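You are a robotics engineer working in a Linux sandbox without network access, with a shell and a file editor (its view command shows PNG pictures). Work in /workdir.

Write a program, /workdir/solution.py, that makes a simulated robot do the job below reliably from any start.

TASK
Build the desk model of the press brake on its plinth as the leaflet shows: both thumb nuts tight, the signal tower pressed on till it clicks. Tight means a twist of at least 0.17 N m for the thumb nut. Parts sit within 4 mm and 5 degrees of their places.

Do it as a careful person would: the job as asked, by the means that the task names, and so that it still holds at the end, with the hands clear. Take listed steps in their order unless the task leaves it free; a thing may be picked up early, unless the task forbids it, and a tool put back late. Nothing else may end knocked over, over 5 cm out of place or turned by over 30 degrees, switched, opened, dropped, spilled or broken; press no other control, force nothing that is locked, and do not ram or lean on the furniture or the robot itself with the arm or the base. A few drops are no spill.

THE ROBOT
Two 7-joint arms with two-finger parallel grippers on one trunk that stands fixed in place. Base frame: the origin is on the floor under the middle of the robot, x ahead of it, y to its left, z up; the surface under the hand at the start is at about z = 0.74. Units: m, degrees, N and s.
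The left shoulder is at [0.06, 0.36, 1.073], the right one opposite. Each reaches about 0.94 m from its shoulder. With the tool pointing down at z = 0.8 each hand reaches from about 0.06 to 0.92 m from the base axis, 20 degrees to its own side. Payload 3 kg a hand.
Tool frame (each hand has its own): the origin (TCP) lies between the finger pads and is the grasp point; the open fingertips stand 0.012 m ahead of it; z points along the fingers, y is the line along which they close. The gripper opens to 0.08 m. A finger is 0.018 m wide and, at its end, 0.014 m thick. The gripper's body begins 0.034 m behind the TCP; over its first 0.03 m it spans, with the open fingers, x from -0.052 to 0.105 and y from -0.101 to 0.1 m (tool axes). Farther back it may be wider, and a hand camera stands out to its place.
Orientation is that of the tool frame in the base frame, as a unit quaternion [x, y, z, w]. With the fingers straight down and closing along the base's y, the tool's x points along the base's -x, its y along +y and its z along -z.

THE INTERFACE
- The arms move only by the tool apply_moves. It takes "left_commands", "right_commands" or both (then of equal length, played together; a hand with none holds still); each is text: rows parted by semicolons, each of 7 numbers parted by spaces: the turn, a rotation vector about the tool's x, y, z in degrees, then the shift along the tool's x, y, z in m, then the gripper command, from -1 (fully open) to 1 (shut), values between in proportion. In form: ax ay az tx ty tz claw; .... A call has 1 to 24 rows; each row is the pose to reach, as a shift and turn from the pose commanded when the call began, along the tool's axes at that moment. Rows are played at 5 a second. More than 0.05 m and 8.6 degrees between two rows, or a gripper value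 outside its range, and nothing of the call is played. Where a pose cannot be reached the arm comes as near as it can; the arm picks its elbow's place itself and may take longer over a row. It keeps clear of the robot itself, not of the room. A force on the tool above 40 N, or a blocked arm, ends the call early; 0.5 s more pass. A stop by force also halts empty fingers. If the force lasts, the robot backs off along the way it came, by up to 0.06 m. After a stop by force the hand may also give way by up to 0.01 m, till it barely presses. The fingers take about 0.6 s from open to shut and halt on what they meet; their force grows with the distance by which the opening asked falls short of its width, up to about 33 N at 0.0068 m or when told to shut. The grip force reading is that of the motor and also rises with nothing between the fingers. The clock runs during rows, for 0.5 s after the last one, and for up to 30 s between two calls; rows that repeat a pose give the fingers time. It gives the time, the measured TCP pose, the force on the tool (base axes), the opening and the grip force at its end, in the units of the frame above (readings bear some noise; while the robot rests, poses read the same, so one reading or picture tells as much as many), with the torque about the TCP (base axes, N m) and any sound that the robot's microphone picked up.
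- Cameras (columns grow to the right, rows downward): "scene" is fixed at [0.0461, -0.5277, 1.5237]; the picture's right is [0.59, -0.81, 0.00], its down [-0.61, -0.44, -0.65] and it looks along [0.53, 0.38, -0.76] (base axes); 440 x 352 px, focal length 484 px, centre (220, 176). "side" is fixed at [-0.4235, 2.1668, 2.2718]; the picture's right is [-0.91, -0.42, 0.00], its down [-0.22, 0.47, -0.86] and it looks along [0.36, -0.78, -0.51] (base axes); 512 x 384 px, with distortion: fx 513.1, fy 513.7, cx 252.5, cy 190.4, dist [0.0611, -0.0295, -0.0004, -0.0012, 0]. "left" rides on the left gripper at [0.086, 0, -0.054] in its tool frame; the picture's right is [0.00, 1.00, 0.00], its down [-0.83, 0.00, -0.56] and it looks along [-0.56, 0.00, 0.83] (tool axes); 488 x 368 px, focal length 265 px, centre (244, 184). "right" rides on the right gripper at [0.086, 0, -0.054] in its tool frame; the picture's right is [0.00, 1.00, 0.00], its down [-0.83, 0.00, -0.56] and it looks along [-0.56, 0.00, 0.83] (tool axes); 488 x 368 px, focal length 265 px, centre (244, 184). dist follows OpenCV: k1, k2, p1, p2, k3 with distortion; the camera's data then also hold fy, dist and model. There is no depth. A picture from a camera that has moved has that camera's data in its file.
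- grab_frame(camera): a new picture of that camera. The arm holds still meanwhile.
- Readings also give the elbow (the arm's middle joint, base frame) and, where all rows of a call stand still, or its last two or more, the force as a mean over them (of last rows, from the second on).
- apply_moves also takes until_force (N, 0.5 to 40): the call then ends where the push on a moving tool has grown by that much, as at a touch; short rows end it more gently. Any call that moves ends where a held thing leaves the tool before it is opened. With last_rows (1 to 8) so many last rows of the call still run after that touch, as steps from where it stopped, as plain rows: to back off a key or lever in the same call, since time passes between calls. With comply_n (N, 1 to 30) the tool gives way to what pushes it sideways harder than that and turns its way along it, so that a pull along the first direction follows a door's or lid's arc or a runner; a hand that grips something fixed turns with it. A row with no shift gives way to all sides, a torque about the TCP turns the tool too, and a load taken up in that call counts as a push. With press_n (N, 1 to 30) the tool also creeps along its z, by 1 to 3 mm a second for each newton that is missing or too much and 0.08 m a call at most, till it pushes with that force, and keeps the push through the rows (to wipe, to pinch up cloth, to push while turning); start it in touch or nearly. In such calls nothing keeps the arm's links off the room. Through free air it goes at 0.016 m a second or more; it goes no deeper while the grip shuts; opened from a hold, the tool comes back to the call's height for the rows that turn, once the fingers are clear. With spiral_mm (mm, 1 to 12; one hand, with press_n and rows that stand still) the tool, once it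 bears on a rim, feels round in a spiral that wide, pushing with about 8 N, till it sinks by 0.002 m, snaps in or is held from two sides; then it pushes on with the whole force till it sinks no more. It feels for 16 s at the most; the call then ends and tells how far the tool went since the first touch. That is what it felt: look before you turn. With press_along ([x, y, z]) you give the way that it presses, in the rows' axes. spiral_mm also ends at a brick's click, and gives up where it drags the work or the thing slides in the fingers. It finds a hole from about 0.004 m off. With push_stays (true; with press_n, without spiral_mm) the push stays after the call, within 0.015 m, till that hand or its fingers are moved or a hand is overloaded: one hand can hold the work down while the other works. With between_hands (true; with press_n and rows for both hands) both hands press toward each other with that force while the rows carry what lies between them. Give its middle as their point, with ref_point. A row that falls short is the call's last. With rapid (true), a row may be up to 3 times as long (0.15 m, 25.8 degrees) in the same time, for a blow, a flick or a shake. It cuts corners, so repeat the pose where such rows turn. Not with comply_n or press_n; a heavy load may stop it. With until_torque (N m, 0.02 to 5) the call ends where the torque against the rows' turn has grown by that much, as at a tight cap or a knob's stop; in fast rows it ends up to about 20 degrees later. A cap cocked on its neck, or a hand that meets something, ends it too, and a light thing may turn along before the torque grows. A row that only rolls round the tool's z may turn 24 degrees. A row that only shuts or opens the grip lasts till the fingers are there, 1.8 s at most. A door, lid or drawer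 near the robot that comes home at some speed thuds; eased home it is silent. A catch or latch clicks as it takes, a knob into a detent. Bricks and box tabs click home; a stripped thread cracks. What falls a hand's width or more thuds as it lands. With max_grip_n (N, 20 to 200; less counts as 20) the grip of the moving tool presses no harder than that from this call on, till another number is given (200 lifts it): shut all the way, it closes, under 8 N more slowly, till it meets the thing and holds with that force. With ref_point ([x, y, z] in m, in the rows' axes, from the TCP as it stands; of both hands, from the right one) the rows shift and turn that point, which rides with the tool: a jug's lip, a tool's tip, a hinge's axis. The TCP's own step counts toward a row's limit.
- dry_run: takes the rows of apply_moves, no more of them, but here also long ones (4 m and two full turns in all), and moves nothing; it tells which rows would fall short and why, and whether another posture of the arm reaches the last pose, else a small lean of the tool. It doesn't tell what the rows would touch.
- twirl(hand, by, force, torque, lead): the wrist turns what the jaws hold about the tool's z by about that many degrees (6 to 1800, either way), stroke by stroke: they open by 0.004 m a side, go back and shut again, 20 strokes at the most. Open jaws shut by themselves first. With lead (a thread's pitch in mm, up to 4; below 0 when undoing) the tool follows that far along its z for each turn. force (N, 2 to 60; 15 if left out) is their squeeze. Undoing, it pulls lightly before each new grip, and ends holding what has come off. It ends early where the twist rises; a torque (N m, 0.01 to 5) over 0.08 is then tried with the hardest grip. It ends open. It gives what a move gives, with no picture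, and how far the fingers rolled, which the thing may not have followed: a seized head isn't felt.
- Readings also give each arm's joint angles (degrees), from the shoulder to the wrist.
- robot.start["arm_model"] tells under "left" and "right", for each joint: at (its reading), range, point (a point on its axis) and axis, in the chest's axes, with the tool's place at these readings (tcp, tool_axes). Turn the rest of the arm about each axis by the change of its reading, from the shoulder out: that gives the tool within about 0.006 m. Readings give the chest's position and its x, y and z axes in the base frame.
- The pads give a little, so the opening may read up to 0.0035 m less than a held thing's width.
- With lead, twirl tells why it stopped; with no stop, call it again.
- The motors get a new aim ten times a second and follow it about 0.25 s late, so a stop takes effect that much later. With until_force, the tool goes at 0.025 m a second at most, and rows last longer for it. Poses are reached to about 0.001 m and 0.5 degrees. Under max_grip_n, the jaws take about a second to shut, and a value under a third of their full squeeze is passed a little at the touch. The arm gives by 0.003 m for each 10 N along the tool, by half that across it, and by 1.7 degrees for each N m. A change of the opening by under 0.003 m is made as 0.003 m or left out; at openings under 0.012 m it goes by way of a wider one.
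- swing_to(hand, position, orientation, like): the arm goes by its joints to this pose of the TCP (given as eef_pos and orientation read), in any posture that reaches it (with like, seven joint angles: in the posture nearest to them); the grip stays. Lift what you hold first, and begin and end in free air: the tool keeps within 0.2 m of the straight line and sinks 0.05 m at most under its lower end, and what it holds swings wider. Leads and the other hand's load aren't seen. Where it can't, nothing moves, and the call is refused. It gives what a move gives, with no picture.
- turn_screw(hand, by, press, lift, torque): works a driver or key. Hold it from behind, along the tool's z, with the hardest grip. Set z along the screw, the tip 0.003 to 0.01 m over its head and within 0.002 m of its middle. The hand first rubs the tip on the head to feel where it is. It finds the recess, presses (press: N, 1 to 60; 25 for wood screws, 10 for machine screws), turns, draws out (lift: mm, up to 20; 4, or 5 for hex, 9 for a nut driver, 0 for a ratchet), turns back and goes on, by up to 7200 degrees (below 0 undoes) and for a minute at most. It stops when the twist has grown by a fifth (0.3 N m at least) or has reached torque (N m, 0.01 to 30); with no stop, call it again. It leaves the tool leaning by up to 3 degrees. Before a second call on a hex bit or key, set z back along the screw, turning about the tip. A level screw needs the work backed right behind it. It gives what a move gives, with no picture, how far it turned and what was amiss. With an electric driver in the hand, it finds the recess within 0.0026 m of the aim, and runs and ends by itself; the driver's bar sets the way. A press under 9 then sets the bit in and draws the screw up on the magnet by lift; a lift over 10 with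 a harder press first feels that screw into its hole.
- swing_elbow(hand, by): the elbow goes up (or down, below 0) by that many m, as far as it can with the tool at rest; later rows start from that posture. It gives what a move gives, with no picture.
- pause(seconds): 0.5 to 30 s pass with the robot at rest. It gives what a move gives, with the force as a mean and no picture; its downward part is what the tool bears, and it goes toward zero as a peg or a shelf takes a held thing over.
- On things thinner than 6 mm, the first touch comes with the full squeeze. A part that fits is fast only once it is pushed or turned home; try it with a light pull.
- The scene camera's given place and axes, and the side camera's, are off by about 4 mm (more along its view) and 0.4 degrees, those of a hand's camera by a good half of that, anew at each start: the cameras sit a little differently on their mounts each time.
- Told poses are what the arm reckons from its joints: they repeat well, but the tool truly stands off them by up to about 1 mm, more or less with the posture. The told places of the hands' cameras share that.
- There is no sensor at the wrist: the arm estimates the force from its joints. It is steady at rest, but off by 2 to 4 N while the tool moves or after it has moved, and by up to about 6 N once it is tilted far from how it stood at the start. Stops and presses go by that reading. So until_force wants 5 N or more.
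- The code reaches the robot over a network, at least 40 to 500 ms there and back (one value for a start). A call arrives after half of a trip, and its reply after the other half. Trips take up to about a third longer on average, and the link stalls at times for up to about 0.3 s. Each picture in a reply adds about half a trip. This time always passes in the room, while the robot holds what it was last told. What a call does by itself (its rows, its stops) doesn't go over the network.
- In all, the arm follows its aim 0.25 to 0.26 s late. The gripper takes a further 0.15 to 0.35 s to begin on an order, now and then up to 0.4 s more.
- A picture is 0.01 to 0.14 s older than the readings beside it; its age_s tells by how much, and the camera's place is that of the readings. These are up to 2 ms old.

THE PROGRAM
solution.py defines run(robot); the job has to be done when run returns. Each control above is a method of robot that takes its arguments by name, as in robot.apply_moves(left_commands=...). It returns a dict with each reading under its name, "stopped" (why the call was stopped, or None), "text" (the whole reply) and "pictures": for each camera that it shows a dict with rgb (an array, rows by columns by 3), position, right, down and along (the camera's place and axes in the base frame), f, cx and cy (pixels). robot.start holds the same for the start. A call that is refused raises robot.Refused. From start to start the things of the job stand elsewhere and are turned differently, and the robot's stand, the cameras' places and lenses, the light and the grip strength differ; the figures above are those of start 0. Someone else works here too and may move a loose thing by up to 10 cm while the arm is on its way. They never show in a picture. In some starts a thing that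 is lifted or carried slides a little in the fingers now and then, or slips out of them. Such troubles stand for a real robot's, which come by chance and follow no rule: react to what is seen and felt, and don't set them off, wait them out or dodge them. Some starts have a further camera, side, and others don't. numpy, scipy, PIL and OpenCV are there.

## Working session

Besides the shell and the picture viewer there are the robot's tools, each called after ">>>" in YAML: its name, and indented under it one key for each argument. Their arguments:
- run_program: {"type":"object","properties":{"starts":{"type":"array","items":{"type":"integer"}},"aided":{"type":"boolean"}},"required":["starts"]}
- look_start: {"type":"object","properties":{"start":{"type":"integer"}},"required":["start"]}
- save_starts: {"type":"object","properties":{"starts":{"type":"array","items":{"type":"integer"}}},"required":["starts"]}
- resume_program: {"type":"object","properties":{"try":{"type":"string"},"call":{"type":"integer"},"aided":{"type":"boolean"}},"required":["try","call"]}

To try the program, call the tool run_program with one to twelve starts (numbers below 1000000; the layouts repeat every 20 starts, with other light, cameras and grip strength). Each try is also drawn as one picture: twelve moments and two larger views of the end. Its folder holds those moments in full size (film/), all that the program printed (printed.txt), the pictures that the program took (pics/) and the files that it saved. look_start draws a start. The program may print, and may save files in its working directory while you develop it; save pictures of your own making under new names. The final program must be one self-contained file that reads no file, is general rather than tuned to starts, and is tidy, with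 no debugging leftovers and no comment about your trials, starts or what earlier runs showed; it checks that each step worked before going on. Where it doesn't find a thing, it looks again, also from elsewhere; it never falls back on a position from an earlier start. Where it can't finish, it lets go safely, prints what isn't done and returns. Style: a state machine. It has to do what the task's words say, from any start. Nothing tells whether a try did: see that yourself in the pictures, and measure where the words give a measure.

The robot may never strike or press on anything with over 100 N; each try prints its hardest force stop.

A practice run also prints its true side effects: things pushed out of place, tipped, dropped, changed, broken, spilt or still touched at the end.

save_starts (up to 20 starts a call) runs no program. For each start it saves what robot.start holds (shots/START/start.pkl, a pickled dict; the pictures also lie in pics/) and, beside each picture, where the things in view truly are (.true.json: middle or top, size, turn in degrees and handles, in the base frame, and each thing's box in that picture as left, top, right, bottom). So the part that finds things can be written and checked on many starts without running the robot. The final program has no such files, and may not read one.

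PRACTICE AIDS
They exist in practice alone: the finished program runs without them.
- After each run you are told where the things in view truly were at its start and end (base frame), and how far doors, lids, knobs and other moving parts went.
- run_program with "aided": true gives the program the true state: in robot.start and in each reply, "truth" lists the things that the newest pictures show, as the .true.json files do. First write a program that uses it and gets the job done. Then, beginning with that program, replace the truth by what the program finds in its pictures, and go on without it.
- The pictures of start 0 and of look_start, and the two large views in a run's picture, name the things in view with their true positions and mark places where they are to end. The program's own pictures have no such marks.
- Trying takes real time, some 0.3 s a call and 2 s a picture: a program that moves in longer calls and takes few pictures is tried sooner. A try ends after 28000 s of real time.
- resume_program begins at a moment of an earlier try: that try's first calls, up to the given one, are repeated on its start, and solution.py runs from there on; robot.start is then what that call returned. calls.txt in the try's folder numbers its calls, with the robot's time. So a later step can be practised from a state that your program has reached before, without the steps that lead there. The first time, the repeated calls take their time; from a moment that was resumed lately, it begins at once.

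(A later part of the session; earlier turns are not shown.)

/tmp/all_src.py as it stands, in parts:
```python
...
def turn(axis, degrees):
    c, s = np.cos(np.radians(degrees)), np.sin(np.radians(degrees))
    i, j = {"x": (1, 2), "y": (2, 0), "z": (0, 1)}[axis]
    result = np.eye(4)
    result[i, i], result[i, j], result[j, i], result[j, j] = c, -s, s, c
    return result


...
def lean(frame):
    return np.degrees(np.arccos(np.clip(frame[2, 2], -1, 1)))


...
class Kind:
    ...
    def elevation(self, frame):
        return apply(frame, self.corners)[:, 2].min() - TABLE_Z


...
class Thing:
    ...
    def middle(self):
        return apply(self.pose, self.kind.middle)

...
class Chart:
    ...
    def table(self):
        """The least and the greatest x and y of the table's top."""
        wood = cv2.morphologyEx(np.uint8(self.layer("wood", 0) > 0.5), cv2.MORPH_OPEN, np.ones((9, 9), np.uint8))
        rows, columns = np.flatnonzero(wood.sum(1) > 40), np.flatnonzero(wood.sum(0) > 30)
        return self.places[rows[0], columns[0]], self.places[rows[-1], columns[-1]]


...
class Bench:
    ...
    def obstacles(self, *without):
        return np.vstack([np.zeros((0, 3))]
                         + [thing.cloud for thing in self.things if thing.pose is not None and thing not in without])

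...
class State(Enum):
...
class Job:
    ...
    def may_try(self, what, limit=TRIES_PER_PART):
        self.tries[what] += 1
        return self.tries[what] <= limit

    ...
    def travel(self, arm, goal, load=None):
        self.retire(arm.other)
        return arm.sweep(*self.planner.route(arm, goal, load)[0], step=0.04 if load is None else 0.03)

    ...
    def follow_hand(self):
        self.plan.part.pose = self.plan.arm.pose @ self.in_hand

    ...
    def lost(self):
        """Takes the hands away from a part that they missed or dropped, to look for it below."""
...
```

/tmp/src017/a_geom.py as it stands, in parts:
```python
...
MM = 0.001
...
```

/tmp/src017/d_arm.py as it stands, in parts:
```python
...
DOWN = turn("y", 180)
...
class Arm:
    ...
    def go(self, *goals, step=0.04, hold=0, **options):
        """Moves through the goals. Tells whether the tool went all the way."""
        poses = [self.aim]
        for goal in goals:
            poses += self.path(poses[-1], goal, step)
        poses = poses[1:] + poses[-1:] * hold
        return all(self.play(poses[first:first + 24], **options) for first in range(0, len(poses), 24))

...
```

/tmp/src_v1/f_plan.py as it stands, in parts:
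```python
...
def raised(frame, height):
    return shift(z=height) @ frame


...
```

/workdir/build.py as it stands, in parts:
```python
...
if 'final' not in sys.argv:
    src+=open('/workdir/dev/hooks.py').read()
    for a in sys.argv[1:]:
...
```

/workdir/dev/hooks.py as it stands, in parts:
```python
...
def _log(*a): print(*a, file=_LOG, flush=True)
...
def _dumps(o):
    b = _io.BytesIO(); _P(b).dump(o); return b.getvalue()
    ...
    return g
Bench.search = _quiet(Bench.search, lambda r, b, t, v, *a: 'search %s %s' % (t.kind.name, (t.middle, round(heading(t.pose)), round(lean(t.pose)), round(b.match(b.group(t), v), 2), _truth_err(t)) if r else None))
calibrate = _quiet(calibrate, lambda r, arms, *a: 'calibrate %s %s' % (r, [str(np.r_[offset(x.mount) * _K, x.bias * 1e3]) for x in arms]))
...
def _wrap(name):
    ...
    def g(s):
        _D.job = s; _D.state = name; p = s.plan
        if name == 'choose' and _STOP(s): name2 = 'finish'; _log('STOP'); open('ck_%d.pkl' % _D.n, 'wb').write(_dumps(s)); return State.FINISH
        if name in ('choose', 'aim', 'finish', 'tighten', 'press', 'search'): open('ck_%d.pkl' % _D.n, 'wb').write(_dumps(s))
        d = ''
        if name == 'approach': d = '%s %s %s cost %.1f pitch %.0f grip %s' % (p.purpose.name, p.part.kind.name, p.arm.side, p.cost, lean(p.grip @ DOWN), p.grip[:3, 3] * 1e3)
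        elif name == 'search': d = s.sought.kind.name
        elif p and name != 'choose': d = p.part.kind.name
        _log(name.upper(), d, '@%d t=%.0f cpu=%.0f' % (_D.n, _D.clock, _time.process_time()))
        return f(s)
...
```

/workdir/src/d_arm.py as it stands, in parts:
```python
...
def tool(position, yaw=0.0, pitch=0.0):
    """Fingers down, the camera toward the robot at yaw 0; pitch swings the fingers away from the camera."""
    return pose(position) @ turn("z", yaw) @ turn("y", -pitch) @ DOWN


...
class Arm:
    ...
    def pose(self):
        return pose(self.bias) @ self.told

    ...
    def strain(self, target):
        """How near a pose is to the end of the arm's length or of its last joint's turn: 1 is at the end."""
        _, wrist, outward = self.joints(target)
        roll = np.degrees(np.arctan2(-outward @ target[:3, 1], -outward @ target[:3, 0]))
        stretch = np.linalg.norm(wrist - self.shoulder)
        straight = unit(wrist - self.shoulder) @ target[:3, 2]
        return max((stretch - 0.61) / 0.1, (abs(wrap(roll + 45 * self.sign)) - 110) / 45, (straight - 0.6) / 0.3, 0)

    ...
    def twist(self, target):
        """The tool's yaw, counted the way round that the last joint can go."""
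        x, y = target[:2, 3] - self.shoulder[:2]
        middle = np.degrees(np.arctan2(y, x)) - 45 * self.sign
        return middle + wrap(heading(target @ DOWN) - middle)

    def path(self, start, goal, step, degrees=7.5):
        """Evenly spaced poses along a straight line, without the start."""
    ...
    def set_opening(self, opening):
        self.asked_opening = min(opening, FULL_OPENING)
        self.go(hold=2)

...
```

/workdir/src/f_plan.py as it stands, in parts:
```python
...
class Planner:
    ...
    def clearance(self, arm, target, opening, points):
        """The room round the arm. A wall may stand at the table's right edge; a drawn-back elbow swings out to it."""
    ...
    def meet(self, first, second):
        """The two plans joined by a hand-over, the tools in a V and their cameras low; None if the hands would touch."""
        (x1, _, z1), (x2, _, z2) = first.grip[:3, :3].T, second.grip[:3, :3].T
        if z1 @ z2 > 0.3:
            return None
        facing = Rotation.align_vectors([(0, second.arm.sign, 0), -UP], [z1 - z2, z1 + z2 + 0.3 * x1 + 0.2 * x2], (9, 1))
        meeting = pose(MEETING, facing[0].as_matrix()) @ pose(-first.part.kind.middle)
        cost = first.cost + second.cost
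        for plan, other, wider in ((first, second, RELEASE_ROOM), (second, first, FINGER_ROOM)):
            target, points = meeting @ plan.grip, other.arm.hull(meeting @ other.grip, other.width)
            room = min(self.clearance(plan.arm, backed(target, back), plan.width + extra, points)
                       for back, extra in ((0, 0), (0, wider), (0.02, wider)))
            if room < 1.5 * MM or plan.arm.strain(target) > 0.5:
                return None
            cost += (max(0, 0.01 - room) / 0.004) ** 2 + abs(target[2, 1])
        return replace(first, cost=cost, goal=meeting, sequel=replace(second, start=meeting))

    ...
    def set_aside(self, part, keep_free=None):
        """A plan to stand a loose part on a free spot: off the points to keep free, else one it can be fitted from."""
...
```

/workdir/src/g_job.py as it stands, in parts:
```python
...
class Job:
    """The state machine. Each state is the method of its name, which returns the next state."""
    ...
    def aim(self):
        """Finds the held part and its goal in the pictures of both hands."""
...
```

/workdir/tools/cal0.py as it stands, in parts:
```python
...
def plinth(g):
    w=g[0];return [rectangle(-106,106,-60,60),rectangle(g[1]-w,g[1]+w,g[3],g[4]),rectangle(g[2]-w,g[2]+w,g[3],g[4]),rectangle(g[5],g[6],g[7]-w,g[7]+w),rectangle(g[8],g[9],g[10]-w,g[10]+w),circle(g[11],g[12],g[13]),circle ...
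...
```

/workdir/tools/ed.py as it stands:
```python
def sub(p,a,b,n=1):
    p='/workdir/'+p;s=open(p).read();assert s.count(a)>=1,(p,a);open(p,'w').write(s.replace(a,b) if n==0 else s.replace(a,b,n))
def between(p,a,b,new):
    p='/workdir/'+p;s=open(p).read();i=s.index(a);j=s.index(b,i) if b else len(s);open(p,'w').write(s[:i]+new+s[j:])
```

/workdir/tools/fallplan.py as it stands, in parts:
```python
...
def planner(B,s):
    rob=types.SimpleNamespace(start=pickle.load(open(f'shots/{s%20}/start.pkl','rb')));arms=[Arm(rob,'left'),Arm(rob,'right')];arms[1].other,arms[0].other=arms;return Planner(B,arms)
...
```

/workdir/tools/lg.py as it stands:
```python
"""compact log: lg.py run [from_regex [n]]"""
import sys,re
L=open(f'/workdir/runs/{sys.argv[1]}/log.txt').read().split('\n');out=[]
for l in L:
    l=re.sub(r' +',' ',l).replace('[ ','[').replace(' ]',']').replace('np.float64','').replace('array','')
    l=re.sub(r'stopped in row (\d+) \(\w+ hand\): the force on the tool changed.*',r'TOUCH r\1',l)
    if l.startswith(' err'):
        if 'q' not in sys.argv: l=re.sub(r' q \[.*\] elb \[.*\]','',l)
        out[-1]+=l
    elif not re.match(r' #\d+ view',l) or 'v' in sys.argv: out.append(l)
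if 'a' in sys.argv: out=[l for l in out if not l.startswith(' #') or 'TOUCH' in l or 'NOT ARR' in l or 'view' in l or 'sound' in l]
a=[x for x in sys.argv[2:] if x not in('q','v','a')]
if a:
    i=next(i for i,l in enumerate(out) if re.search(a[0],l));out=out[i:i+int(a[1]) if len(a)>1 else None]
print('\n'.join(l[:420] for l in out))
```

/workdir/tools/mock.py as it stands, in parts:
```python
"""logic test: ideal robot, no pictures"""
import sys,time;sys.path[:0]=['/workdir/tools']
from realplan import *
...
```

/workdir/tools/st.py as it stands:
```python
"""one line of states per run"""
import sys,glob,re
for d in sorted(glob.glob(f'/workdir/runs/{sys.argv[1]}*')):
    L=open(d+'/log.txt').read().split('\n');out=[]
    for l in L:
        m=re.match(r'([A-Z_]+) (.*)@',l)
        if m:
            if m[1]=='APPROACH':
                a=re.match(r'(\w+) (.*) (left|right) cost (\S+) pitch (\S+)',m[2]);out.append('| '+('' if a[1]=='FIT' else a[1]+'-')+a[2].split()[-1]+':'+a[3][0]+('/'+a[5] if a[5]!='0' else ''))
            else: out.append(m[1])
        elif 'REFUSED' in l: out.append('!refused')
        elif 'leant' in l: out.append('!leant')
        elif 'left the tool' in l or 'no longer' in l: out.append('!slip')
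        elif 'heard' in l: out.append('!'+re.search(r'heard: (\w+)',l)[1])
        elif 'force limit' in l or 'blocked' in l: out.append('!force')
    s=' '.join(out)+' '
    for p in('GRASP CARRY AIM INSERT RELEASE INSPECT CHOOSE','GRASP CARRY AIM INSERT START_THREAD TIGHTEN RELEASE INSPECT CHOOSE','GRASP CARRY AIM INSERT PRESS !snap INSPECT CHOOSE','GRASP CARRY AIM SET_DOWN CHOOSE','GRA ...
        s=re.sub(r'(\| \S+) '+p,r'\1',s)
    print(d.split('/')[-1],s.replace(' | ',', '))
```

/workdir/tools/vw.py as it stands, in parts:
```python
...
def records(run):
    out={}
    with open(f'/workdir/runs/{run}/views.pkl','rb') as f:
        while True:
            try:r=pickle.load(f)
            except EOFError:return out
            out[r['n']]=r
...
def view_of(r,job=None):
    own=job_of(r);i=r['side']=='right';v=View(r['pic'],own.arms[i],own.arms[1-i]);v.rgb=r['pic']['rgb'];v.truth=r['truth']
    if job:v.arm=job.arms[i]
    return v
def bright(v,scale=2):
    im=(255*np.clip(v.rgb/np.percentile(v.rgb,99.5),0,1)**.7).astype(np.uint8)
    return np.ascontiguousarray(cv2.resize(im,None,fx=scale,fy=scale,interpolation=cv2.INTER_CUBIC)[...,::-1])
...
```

```bash
cd /workdir && python - <<'E'
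import sys;sys.path[:0]=['/workdir/tools']
from ed import *
p='src/f_plan.py'
sub(p,'''            if room < 1.5 * MM or plan.arm.strain(target) > 0.5:
''','''            if room < 1.5 * MM or plan.arm.strain(target) > 0.5 or abs(plan.arm.twist(target) * plan.arm.sign + 70) > 115:
''')
E
cat > dev/drop.py <<'E'

# ---- practice: drop parts on purpose
_rng = np.random.default_rng(); _todo = None; _dropped = set(); _KINDS = None
_choose0, _carry0 = Job.choose, Job.carry
def _choose(s):
    global _todo
    if _KINDS is None: return _choose0(s)
    _D.job = s; open('ck_%d.pkl' % _D.n, 'wb').write(_dumps(s)); _log('CHOOSE @%d t=%.0f' % (_D.n, _D.clock))
    if _todo is None: _todo = [p for p in s.bench.parts if p.kind in _KINDS]
    while _todo:
        p = _todo[0]
        if p.pose is not None and (p not in _dropped or lean(p.pose) > 20) and s.may_try(p, 5):
            s.plan = s.planner.set_aside(p, s.bench.plinth.cloud)
            if s.plan: return State.APPROACH
            _log('NOPLAN', p.kind.name)
        _todo.pop(0)
    return State.FINISH
def _carry(s):
    p = s.plan; part = p.part; arm = p.arm
    if part in _dropped or not _DROP(part): return _carry0(s)
    _dropped.add(part); s.follow_hand(); _log('DROP', part.kind.name, '@%d' % _D.n)
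    sp = np.array(list(itertools.product(np.arange(s.bench.table[0][0] + 0.09, 0.74, 0.02), arm.sign * np.arange(-0.1, 0.46, 0.02))))
    room = np.minimum(cKDTree(s.bench.obstacles(part)[:, :2]).query(sp)[0], sp[:, 1] - s.bench.table[0][1] - .06)
    spot = sp[np.argmax(np.minimum(room, 0.04 + part.kind.size / 2) - 0.1 * np.linalg.norm(sp - part.middle[:2], axis=1))]
    T = tool((*spot, 0), -40 * arm.sign, _rng.choice([0, 25, 42])) @ turn('x', _rng.choice([-28, 0, 28]) if part.kind.size < .07 else _rng.choice([-35, 35]))
    if lean(T @ DOWN) < 20: T = T @ turn('y', -40)
    T = raised(T, 0.05 - part.kind.elevation(T @ s.in_hand))
    while s.planner.clearance(arm, T, .05, s.bench.obstacles(part)) < .012: T = raised(T, .01)
    s.travel(arm, T, part); arm.set_opening(.06); arm.go(raised(tool(arm.aim[:3, 3], arm.twist(arm.aim)), .03))
    s.in_hand = pose((0, 0, .02)) @ DOWN
    return s.lost()
_DROP = lambda part: True
Job.choose, Job.carry = _choose, _carry
E
python - <<'E'
import sys;sys.path[:0]=['/workdir/tools']
from ed import *
sub('dev/hooks.py',"round(lean(t.pose)), round(b.match","t.pose[2, :3], round(b.match")
sub('dev/hooks.py',"lean(p.grip @ DOWN), p.grip[:3, 3] * 1e3)","lean(p.start @ p.reach @ DOWN), p.grip[:3, 3] * 1e3)")
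E
sed -i 's/^    run=sorted(glob.glob.*;B=real(run);r=Rob/    B=real(run_of(n));r=Rob/' tools/mock.py
python tools/mock.py 123 135 "120:dict(locate_model=[3,6])" > /tmp/o1 2>&1 & python tools/mock.py 127 125 138; wait; cat /tmp/o1; python build.py dev/drop.py "_KINDS=(DIE,HOUSING,NUT,TOWER)"
```

```text
The model is built.
127 sim 1041 calls 362 cpu 22 []
The model is built.
125 sim 930 calls 328 cpu 16 []
The model is built.
138 sim 859 calls 306 cpu 13 []
The model is built.
123 sim 998 calls 350 cpu 20 []
The model is built.
135 sim 948 calls 339 cpu 15 []
The model is built.
120 sim 1031 calls 351 cpu 15 []
1903 lines
```

>>> run_program:
  starts: [139,125]
  aided: true

```text
start 139: the program ran to its end; ended at 733 s after 289 calls; force stops 0; side effects: none; picture: runs/018_start139/film.png
truly, at the start (base frame, m): model plinth middle [0.658, -0.05, 0.749], turned -7.0 degrees; model bed middle [0.603, 0.194, 0.772], turned -91.0 degrees; model die middle [0.399, 0.23, 0.748], turned 113.0 degrees; model back gauge middle [0.546, 0.195, 0.774], turned -91.0 degrees; side frame middle [0.698, -0.292, 0.815], turned -100.0 degrees; side frame middle [0.69, -0.341, 0.815], turned -100.0 degrees; tie bar middle [0.653, 0.193, 0.762], turned -91.0 degrees; model ram middle [0.703, 0.192, 0.775], turned -91.0 degrees; drive housing middle [0.616, -0.191, 0.76], turned -12.0 degrees; drive housing middle [0.389, 0.057, 0.76], turned -113.0 degrees; top cover middle [0.499, -0.387, 0.754], turned -174.0 degrees; fence post middle [0.652, -0.424, 0.796], turned -100.0 degrees; fence post middle [0.715, -0.435, 0.796], turned -100.0 degrees; fence panel middle [0.69, -0.388, 0.781], turned -100.0 degrees; thumb nut middle [0.441, -0.088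, 0.747], turned -75.0 degrees; thumb nut middle [0.563, -0.259, 0.747], turned 129.0 degrees
truly, at the end (base frame, m): model plinth middle [0.658, -0.05, 0.749], turned -7.0 degrees; model bed middle [0.603, 0.194, 0.772], turned -91.0 degrees; model die middle [0.451, 0.237, 0.748], turned 136.0 degrees; model back gauge middle [0.546, 0.195, 0.774], turned -91.0 degrees; side frame middle [0.698, -0.292, 0.815], turned -100.0 degrees; side frame middle [0.69, -0.341, 0.815], turned -100.0 degrees; tie bar middle [0.653, 0.193, 0.762], turned -91.0 degrees; model ram middle [0.703, 0.192, 0.775], turned -91.0 degrees; drive housing middle [0.554, -0.128, 0.75], turned 49.0 degrees; drive housing middle [0.39, 0.02, 0.76], turned 180.0 degrees; top cover middle [0.499, -0.387, 0.754], turned -174.0 degrees; fence post middle [0.652, -0.424, 0.796], turned -100.0 degrees; fence post middle [0.715, -0.435, 0.796], turned -100.0 degrees; fence panel middle [0.69, -0.388, 0.781], turned -100.0 degrees; thumb nut middle [0.435, -0.067, 0.747], turned -64.0 degrees; thumb nut middle [0.641, -0.25, 0.752], turned 143.0 degrees
solution.py:776: RuntimeWarning: invalid value encountered in sqrt
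  elbow = self.shoulder + ahead * along + np.sqrt(UPPER_ARM ** 2 - ahead ** 2) * unit(UP - along[2] * along)
Not done: back gauge, bed, die, side frame, side frame, ram, tie bar, drive housing, drive housing, top cover, thumb nut, thumb nut, fence post, fence post, signal tower, fence panel

start 125: the program ran to its end; ended at 961 s after 381 calls; force stops 0; side effects: none; picture: runs/018_start125/film.png
truly, at the start (base frame, m): model plinth middle [0.664, 0.049, 0.749], turned -159.0 degrees; model bed middle [0.675, 0.345, 0.772], turned -121.0 degrees; model die middle [0.474, 0.167, 0.748], turned -100.0 degrees; model back gauge middle [0.627, 0.375, 0.774], turned -121.0 degrees; side frame middle [0.744, -0.14, 0.815], turned -96.0 degrees; side frame middle [0.738, -0.189, 0.815], turned -96.0 degrees; tie bar middle [0.718, 0.319, 0.762], turned -121.0 degrees; model ram middle [0.76, 0.293, 0.775], turned -121.0 degrees; drive housing middle [0.53, 0.235, 0.76], turned -137.0 degrees; drive housing middle [0.49, 0.082, 0.76], turned -134.0 degrees; top cover middle [0.578, -0.143, 0.754], turned -86.0 degrees; fence post middle [0.706, -0.275, 0.796], turned -96.0 degrees; fence post middle [0.769, -0.282, 0.796], turned -96.0 degrees; fence panel middle [0.742, -0.237, 0.781], turned -96.0 degrees; thumb nut middle [0.455, -0.12, 0.747], turned 67.0 degrees; thumb nut middle [0.466, -0.216, 0.747], turned -25.0 degrees
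truly, at the end (base frame, m): 
solution.py:776: RuntimeWarning: invalid value encountered in sqrt
  elbow = self.shoulder + ahead * along + np.sqrt(UPPER_ARM ** 2 - ahead ** 2) * unit(UP - along[2] * along)
Not done: back gauge, bed, die, side frame, side frame, ram, tie bar, drive housing, drive housing, top cover, thumb nut, thumb nut, fence post, fence post, signal tower, fence panel
```

```bash
cd /workdir; python tools/st.py 018; python tools/lg.py 018_start139 "DROP" 400 a | grep -v "^CHOOSE" | cut -c1-230
```

```text
018_start125 SURVEY CHOOSE, SET_ASIDE-die:l GRASP DROP SEARCH CHOOSE, HAND_OVER-die:r/8 GRASP CARRY HAND_OVER CARRY AIM SET_DOWN CHOOSE, SET_ASIDE-housing:l GRASP DROP SEARCH SEARCH CHOOSE, HAND_OVER-housing:r/15 GRASP CARRY HAND_OVER CARRY AIM SET_DOWN CHOOSE, SET_ASIDE-housing:l GRASP DROP SEARCH SEARCH CHOOSE, HAND_OVER-housing:l/4 GRASP CARRY HAND_OVER CARRY AIM SET_DOWN CHOOSE, SET_ASIDE-nut:r GRASP DROP SEARCH CHOOSE, SET_ASIDE-nut:r GRASP DROP SEARCH CHOOSE, HAND_OVER-nut:r GRASP CARRY HAND_OVER CARRY AIM SET_DOWN CHOOSE, SET_ASIDE-tower:l GRASP DROP SEARCH SEARCH CHOOSE, HAND_OVER-tower:l/15 GRASP CARRY HAND_OVER CARRY AIM SET_DOWN CHOOSE FINISH 
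018_start139 SURVEY CHOOSE, SET_ASIDE-die:l GRASP DROP SEARCH CHOOSE, SET_ASIDE-housing:r GRASP DROP SEARCH CHOOSE, HAND_OVER-housing:l GRASP CARRY HAND_OVER CARRY AIM SET_DOWN CHOOSE, SET_ASIDE-housing:r GRASP DROP !thud SEARCH SEARCH CHOOSE, SET_ASIDE-nut:r GRASP DROP !thud SEARCH SEARCH CHOOSE, SET_ASIDE-nut:r GRASP DROP SEARCH CHOOSE, SET_ASIDE-tower:l/8 GRASP DROP SEARCH CHOOSE, HAND_OVER-tower:l/33 GRASP SEARCH CHOOSE, HAND_OVER-tower:l/15 GRASP CARRY HAND_OVER CARRY AIM SET_DOWN CHOOSE FINISH 
DROP die @61
SEARCH die @66 t=139 cpu=25
 search die (([0.45, 0.24, 0.75]), 136, ([0., 0., 1.]), (0.5), 'truth-est [0.22 -0.33 0.] yaw -0 tilt 0') 5.4s
APPROACH SET_ASIDE drive housing right cost 0.2 pitch 0 grip [0. 0. 35.] @72 t=152 cpu=30
 align drive housing 1 [-1.22 -0.26 0. 0. 0. 1.16] e 0.77 c 0.86 truth-est [1.23 -0.54 -0.05] yaw -1 tilt 0
GRASP drive housing @78 t=171 cpu=31
DROP drive housing @81
SEARCH drive housing @88 t=193 cpu=31
 search drive housing (([0.42, 0.05, 0.75]), -140, ([-1., 0., 0.]), (0.67), 'truth-est [-0.3 -0.39 0.02] yaw -126 tilt 90') 46.0s
APPROACH HAND_OVER drive housing left cost 4.9 pitch 0 grip [0. -3.4 9.] @101 t=216 cpu=79
 align drive housing 1 [0. 0.63 0.6 0.19 0. -0.] e 0.78 c 0.83 truth-est [-0.3 -0.95 -0.58] yaw -126 tilt 90
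GRASP drive housing @105 t=251 cpu=79
CARRY drive housing @108 t=257 cpu=79
HAND_OVER drive housing @109 t=262 cpu=79
 align drive housing 1 [-0.22 -0.28 0.11 -1.07 0.02 0.19] e 0.70 c 0.86 truth-est [-0.31 -0.41 -1.52] yaw -1 tilt 45
 align drive housing 1 [-0.95 0.05 -0.54 -0.45 1.1 0.26] e 0.70 c 0.88 truth-est [0.06 -0.55 -0.87] yaw -1 tilt 45
 align drive housing 1 [0.1 -0.03 0.13 -0.03 -0.04 0.09] e 0.70 c 0.87 truth-est [-0.03 -0.53 -0.99] yaw -1 tilt 45
 align drive housing 1 [0.04 0.12 -0.05 0. 0. -0.] e 0.69 c 0.90 truth-est [-0.35 -0.53 -1.47] yaw -1 tilt 45
CARRY drive housing @120 t=279 cpu=80
AIM drive housing @125 t=298 cpu=81
 align drive housing 1 [-0.01 -0.1 -0.5 0.18 0.06 -0.11] e 0.73 c 0.89 truth-est [0.93 -0.15 -0.47] yaw -0 tilt 1
 align drive housing 1 [-0.43 -0.12 -0.95 0.22 -0.11 -0.12] e 0.73 c 0.88 truth-est [1.41 -0.11 -0.02] yaw 0 tilt 1
 align drive housing 1 [0.01 0.03 0. 0.08 -0.02 -0.04] e 0.74 c 0.88 truth-est [1.4 -0.12 -0.03] yaw 0 tilt 1
SET_DOWN drive housing @127 t=298 cpu=81
 #129 303s r {'until_force': 6} [391. 19.8 776.1] F [-1. 1.2 -0.5] Mz -0.05 o 20.2 g 44 TOUCH r10 err [0.7 -0.01 1.73] NOT ARRIVED
APPROACH SET_ASIDE drive housing right cost 0.0 pitch 0 grip [0. 0. 35.] @132 t=311 cpu=81
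 align drive housing 1 [0.63 -0.24 0. 0. 0. -0.18] e 0.75 c 0.92 truth-est [-1.11 0.45 -0.05] yaw 1 tilt 0
GRASP drive housing @136 t=317 cpu=81
DROP drive housing @139
SEARCH drive housing @146 t=334 cpu=81
 search drive housing (([0.56, -0.13, 0.75]), 48, ([0., 1., 0.]), (0.54), 'truth-est [-0.94 -0.4 -0.76] yaw 1 tilt 90') 32.1s
SEARCH drive housing @154 t=351 cpu=114
 search drive housing (([0.55, -0.13, 0.75]), 49, ([0., 1., 0.]), (0.65), 'truth-est [-0.76 -0.4 -0.28] yaw 0 tilt 90') 37.8s
NOPLAN drive housing
APPROACH SET_ASIDE thumb nut right cost 0.0 pitch 0 grip [0. 0. 15.] @163 t=399 cpu=155
 align thumb nut 1 [0.11 -0.19 0. 0. 0. 0.] e 0.64 c 0.96 truth-est [-0.4 -0.3 0.25] yaw -0 tilt 0
GRASP thumb nut @165 t=434 cpu=155
DROP thumb nut @168
SEARCH thumb nut @173 t=450 cpu=155
 search thumb nut (([0.64, -0.25, 0.75]), 60, ([-0.78, 0. , 0.63]), (0.45), 'truth-est [-2.33 1.28 0.75] yaw 0 tilt 90') 6.4s
SEARCH thumb nut @179 t=464 cpu=162
 search thumb nut (([0.64, -0.25, 0.75]), 51, ([-1., 0., 0.]), (0.64), 'truth-est [-0.14 1.03 -0.07] yaw -0 tilt 90') 6.2s
NOPLAN thumb nut
APPROACH SET_ASIDE thumb nut right cost 0.0 pitch 0 grip [0. 0. 15.] @190 t=491 cpu=181
 align thumb nut 1 [0.1 -0.5 0. 0. 0. -0.] e 0.61 c 0.96 truth-est [-0.77 -0.08 0.25] yaw 0 tilt 0
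GRASP thumb nut @192 t=516 cpu=182
DROP thumb nut @195
SEARCH thumb nut @202 t=535 cpu=182
 search thumb nut (([0.44, -0.07, 0.75]), -5, ([0., 0., 1.]), (0.68), 'truth-est [-0.77 0.17 0.25] yaw -0 tilt 0') 7.2s
APPROACH SET_ASIDE signal tower left cost 0.7 pitch 8 grip [0. 0. 23.] @208 t=548 cpu=190
 align signal tower 1 [0.02 0.03 0. 0. 0. 0.] e 0.79 c 0.82 
GRASP signal tower @214 t=570 cpu=190
DROP signal tower @217
SEARCH signal tower @224 t=588 cpu=190
 search signal tower (([0.74, 0.33, 0.75]), 161, ([-1., 0., 0.]), (0.75), '') 5.9s
APPROACH HAND_OVER signal tower left cost 13.2 pitch 33 grip [16.94 4.54 4.] @234 t=605 cpu=200
 align signal tower 1 [-0.06 0.23 -0.04 -0.21 -0.06 0.] e 0.83 c 0.90 
GRASP signal tower @236 t=620 cpu=200
SEARCH signal tower @240 t=628 cpu=200
 search signal tower (([0.74, 0.34, 0.75]), -179, ([-1., 0., 0.]), (0.67), '') 6.1s
APPROACH HAND_OVER signal tower left cost 7.5 pitch 15 grip [-9.35 -0. 4.] @252 t=646 cpu=211
 align signal tower 1 [0. 0.12 0.08 -0.56 0. 0.] e 0.77 c 0.82 
GRASP signal tower @256 t=662 cpu=211
CARRY signal tower @259 t=668 cpu=211
HAND_OVER signal tower @261 t=674 cpu=211
 align signal tower 1 [-0.03 0.17 0.35 -0.28 0.16 0.08] e 0.75 c 0.85 
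 align signal tower 1 [-1.1 0.36 0.1 0.25 2.17 -0.04] e 0.81 c 0.85 
 align signal tower 1 [-0.02 0.04 -0. 0. 0.05 0.] e 0.80 c 0.84 
 align signal tower 1 [-0.17 0.1 -0.09 -0. 0. 0.] e 0.80 c 0.91 
CARRY signal tower @270 t=690 cpu=211
AIM signal tower @279 t=713 cpu=212
 align signal tower 1 [-0.45 0.25 0.05 0.11 0.02 -0.03] e 0.80 c 0.72 
 align signal tower 1 [-0.69 0.25 -0.05 0.11 -0.02 -0.03] e 0.81 c 0.73 
 align signal tower 1 [0.02 0.02 0. 0.03 -0.05 -0.01] e 0.81 c 0.73 
SET_DOWN signal tower @281 t=713 cpu=213
FINISH signal tower @287 t=727 cpu=213
```

View /workdir/runs/018_start125/film.png

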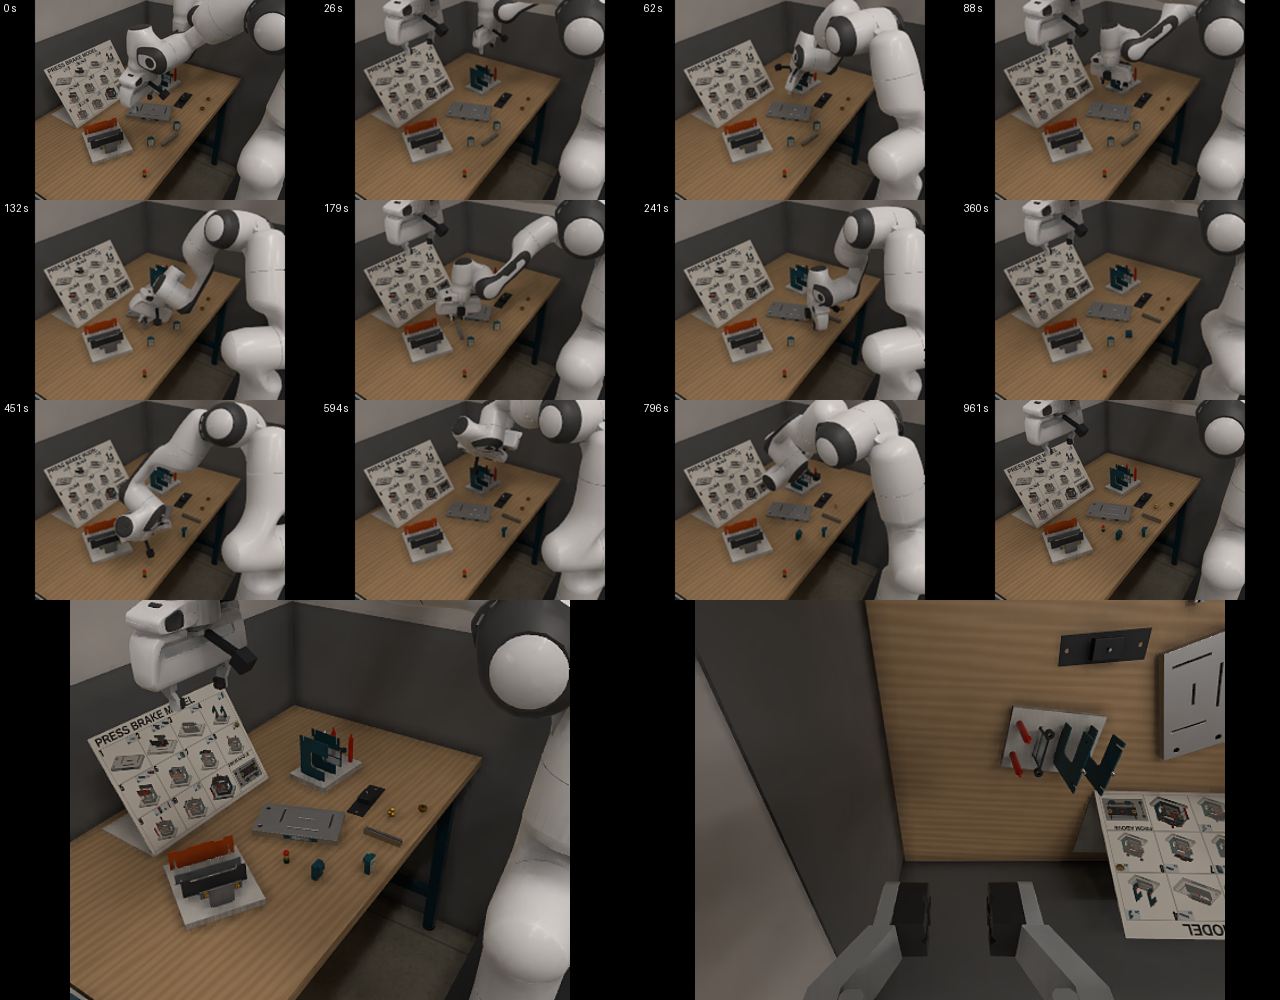

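```bash
cd /workdir && ls -l --time-style=full-iso runs/018_start125 | awk '{print $7,$9}' | sort | sed -n '1,3p;$p'; python tools/lg.py 018_start125 "DROP" 400 a | grep -v "^CHOOSE\|align" | cut -c1-200; grep -c . runs/018_start125/calls.txt; python tools/lg.py 018_start139 "GRASP signal tower @236" 6
```

```text
 
00:00:00.000000000 calls.txt
00:00:00.000000000 film.png
05:27:22.848755004 film
DROP die @63
SEARCH die @70 t=140 cpu=22
 search die (([0.62, 0.2 , 0.75]), -39, ([0., 1., 0.]), (0.65), 'truth-est [-1.03 0. 0.08] yaw -1 tilt 90') 5.9s
APPROACH HAND_OVER die right cost 9.5 pitch 8 grip [30. 11.06 8.] @78 t=155 cpu=31
GRASP die @85 t=180 cpu=32
CARRY die @88 t=186 cpu=32
HAND_OVER die @90 t=193 cpu=32
CARRY die @99 t=208 cpu=32
AIM die @102 t=223 cpu=33
SET_DOWN die @104 t=223 cpu=33
APPROACH SET_ASIDE drive housing left cost 0.1 pitch 0 grip [0. 0. 35.] @109 t=235 cpu=33
GRASP drive housing @111 t=238 cpu=34
DROP drive housing @114
SEARCH drive housing @121 t=258 cpu=34
 search drive housing (([0.5 , 0.14, 0.75]), -146, ([0., 1., 0.]), (0.53), 'truth-est [37.66 9.6 -42.06] yaw 12 tilt 0') 42.1s
SEARCH drive housing @133 t=277 cpu=76
 search drive housing (([0.5 , 0.14, 0.75]), -146, ([0., 1., 0.]), (0.58), 'truth-est [38.24 9.6 -41.85] yaw 12 tilt 0') 42.3s
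APPROACH HAND_OVER drive housing right cost 6.7 pitch 15 grip [0. 5.78 9.] @142 t=325 cpu=121
GRASP drive housing @149 t=370 cpu=121
CARRY drive housing @152 t=377 cpu=121
HAND_OVER drive housing @153 t=381 cpu=121
CARRY drive housing @162 t=398 cpu=122
AIM drive housing @170 t=420 cpu=122
SET_DOWN drive housing @172 t=420 cpu=123
 #174 425s l {'until_force': 6} [440.7 100. 776.5] F [0.7 -0.2 3.3] Mz 0.03 o 29.5 g 27 TOUCH r10 err [-0.59 0.32 0.71] NOT ARRIVED
APPROACH SET_ASIDE drive housing left cost 0.1 pitch 0 grip [0. 0. 35.] @178 t=435 cpu=123
GRASP drive housing @182 t=440 cpu=123
DROP drive housing @185
SEARCH drive housing @192 t=459 cpu=123
 search drive housing (([0.49, 0.22, 0.75]), 103, ([0.05, -0.95, 0.31]), (0.48), 'truth-est [9.01 -22.22 -33.99] yaw 120 tilt 0') 56.8s
SEARCH drive housing @204 t=479 cpu=180
 search drive housing (([0.49, 0.22, 0.75]), 103, ([0.05, -0.95, 0.31]), (0.43), 'truth-est [8.37 -22.35 -34.28] yaw 120 tilt 0') 59.2s
APPROACH HAND_OVER drive housing left cost 6.5 pitch 4 grip [0.34 -9.49 11.01] @217 t=530 cpu=241
GRASP drive housing @221 t=566 cpu=242
CARRY drive housing @224 t=572 cpu=242
HAND_OVER drive housing @227 t=580 cpu=242
CARRY drive housing @236 t=597 cpu=242
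AIM drive housing @242 t=617 cpu=243
SET_DOWN drive housing @244 t=617 cpu=244
 #246 622s r {'until_force': 6} [522.4 181.9 778.2] F [-1. -0.7 0.7] Mz 0.1 o 29.4 g 27 TOUCH r10 err [0.95 0.51 3.03] NOT ARRIVED
APPROACH SET_ASIDE thumb nut right cost 0.0 pitch 0 grip [0. 0. 15.] @252 t=634 cpu=244
GRASP thumb nut @254 t=638 cpu=244
DROP thumb nut @257
SEARCH thumb nut @264 t=658 cpu=244
 search thumb nut (([0.49, -0.11, 0.75]), -139, ([-1., 0., 0.]), (0.71), 'truth-est [4.86 -20.68 31.92] yaw -0 tilt 0') 7.3s
NOPLAN thumb nut
APPROACH SET_ASIDE thumb nut right cost 0.0 pitch 0 grip [0. 0. 15.] @272 t=673 cpu=281
GRASP thumb nut @276 t=711 cpu=281
DROP thumb nut @279
SEARCH thumb nut @286 t=728 cpu=281
 search thumb nut (([0.46, -0.2 , 0.75]), -87, ([-0., 0., -1.]), (0.78), 'truth-est [14.27 -6.35 1.] yaw 0 tilt 0') 7.0s
APPROACH HAND_OVER thumb nut right cost 8.7 pitch 0 grip [0.01 -0. -0.51] @292 t=741 cpu=290
GRASP thumb nut @294 t=755 cpu=290
CARRY thumb nut @297 t=762 cpu=290
HAND_OVER thumb nut @299 t=769 cpu=290
CARRY thumb nut @310 t=788 cpu=291
AIM thumb nut @318 t=812 cpu=292
SET_DOWN thumb nut @320 t=812 cpu=292
APPROACH SET_ASIDE signal tower left cost 0.1 pitch 0 grip [0. 0. 22.] @326 t=826 cpu=293
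GRASP signal tower @328 t=831 cpu=293
DROP signal tower @331
SEARCH signal tower @338 t=849 cpu=293
 search signal tower (([0.45, 0.49, 0.75]), -84, ([-1., 0., 0.]), (0.68), 'truth-est [-8.17 -10.47 100.53] yaw -0 tilt 0') 5.2s
SEARCH signal tower @344 t=862 cpu=299
 search signal tower (([0.45, 0.49, 0.75]), -84, ([-1., 0., 0.]), (0.62), 'truth-est [-8.17 -10.52 101.] yaw 0 tilt 0') 6.2s
APPROACH HAND_OVER signal tower left cost 6.9 pitch 15 grip [-9.35 -0. 4.] @351 t=883 cpu=308
GRASP signal tower @353 t=896 cpu=308
CARRY signal tower @356 t=902 cpu=308
HAND_OVER signal tower @358 t=909 cpu=309
CARRY signal tower @367 t=925 cpu=309
AIM signal tower @371 t=941 cpu=310
SET_DOWN signal tower @373 t=941 cpu=310
FINISH signal tower @379 t=955 cpu=310

381
GRASP signal tower @236 t=620 cpu=200
 #237 623s l {'until_force': 10} [749.6 325.7 764.7] F [1.8 -0.4 2.] Mz 0.18 o 30.1 g 0 err [0.45 0.19 0.28] 
 #238 625s l [750. 325.2 766.3] F [2.1 -0.7 5.6] Mz 0.19 o 0.0 g 32 err [0.74 -0.36 1.81] 
 #239 627s l [750. 325.1 766.5] F [1.7 0.4 1.2] Mz 0.25 o 20.0 g 0 err [0.55 -0.37 1.56] 
 #240 628s l [749. 326. 809.] F [3. 0. 0.4] Mz 0.14 o 20.0 g 0 err [-0.58 0.62 -1.33] 
SEARCH signal tower @240 t=628 cpu=200
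```

```bash
cd /workdir && cat > /tmp/a.py <<'E'
import sys;sys.path[:0]=['/workdir/tools']
from vw import *
ims=[]
for run in('018_start125','018_start139'):
    R=records(run)
    ims+=[bright(view_of(R[n]),1) for n in R if R[n]['state']=='hand_over']
R=records('018_start139');ns=[n for n in R if R[n]['state']=='search'];print(ns)
ims+=[bright(view_of(R[ns[i]]),1) for i in(10,16)]
cv2.imwrite('view/v.png',np.vstack([np.hstack(ims[i:i+4]) for i in range(0,16,4)]))
E
python /tmp/a.py
```

```text
[20, 21, 22, 24, 25, 26, 33, 34, 35, 36, 37, 38, 40, 41, 42, 43, 44, 45, 47, 48, 49, 51, 52, 53, 55, 56, 57]
```

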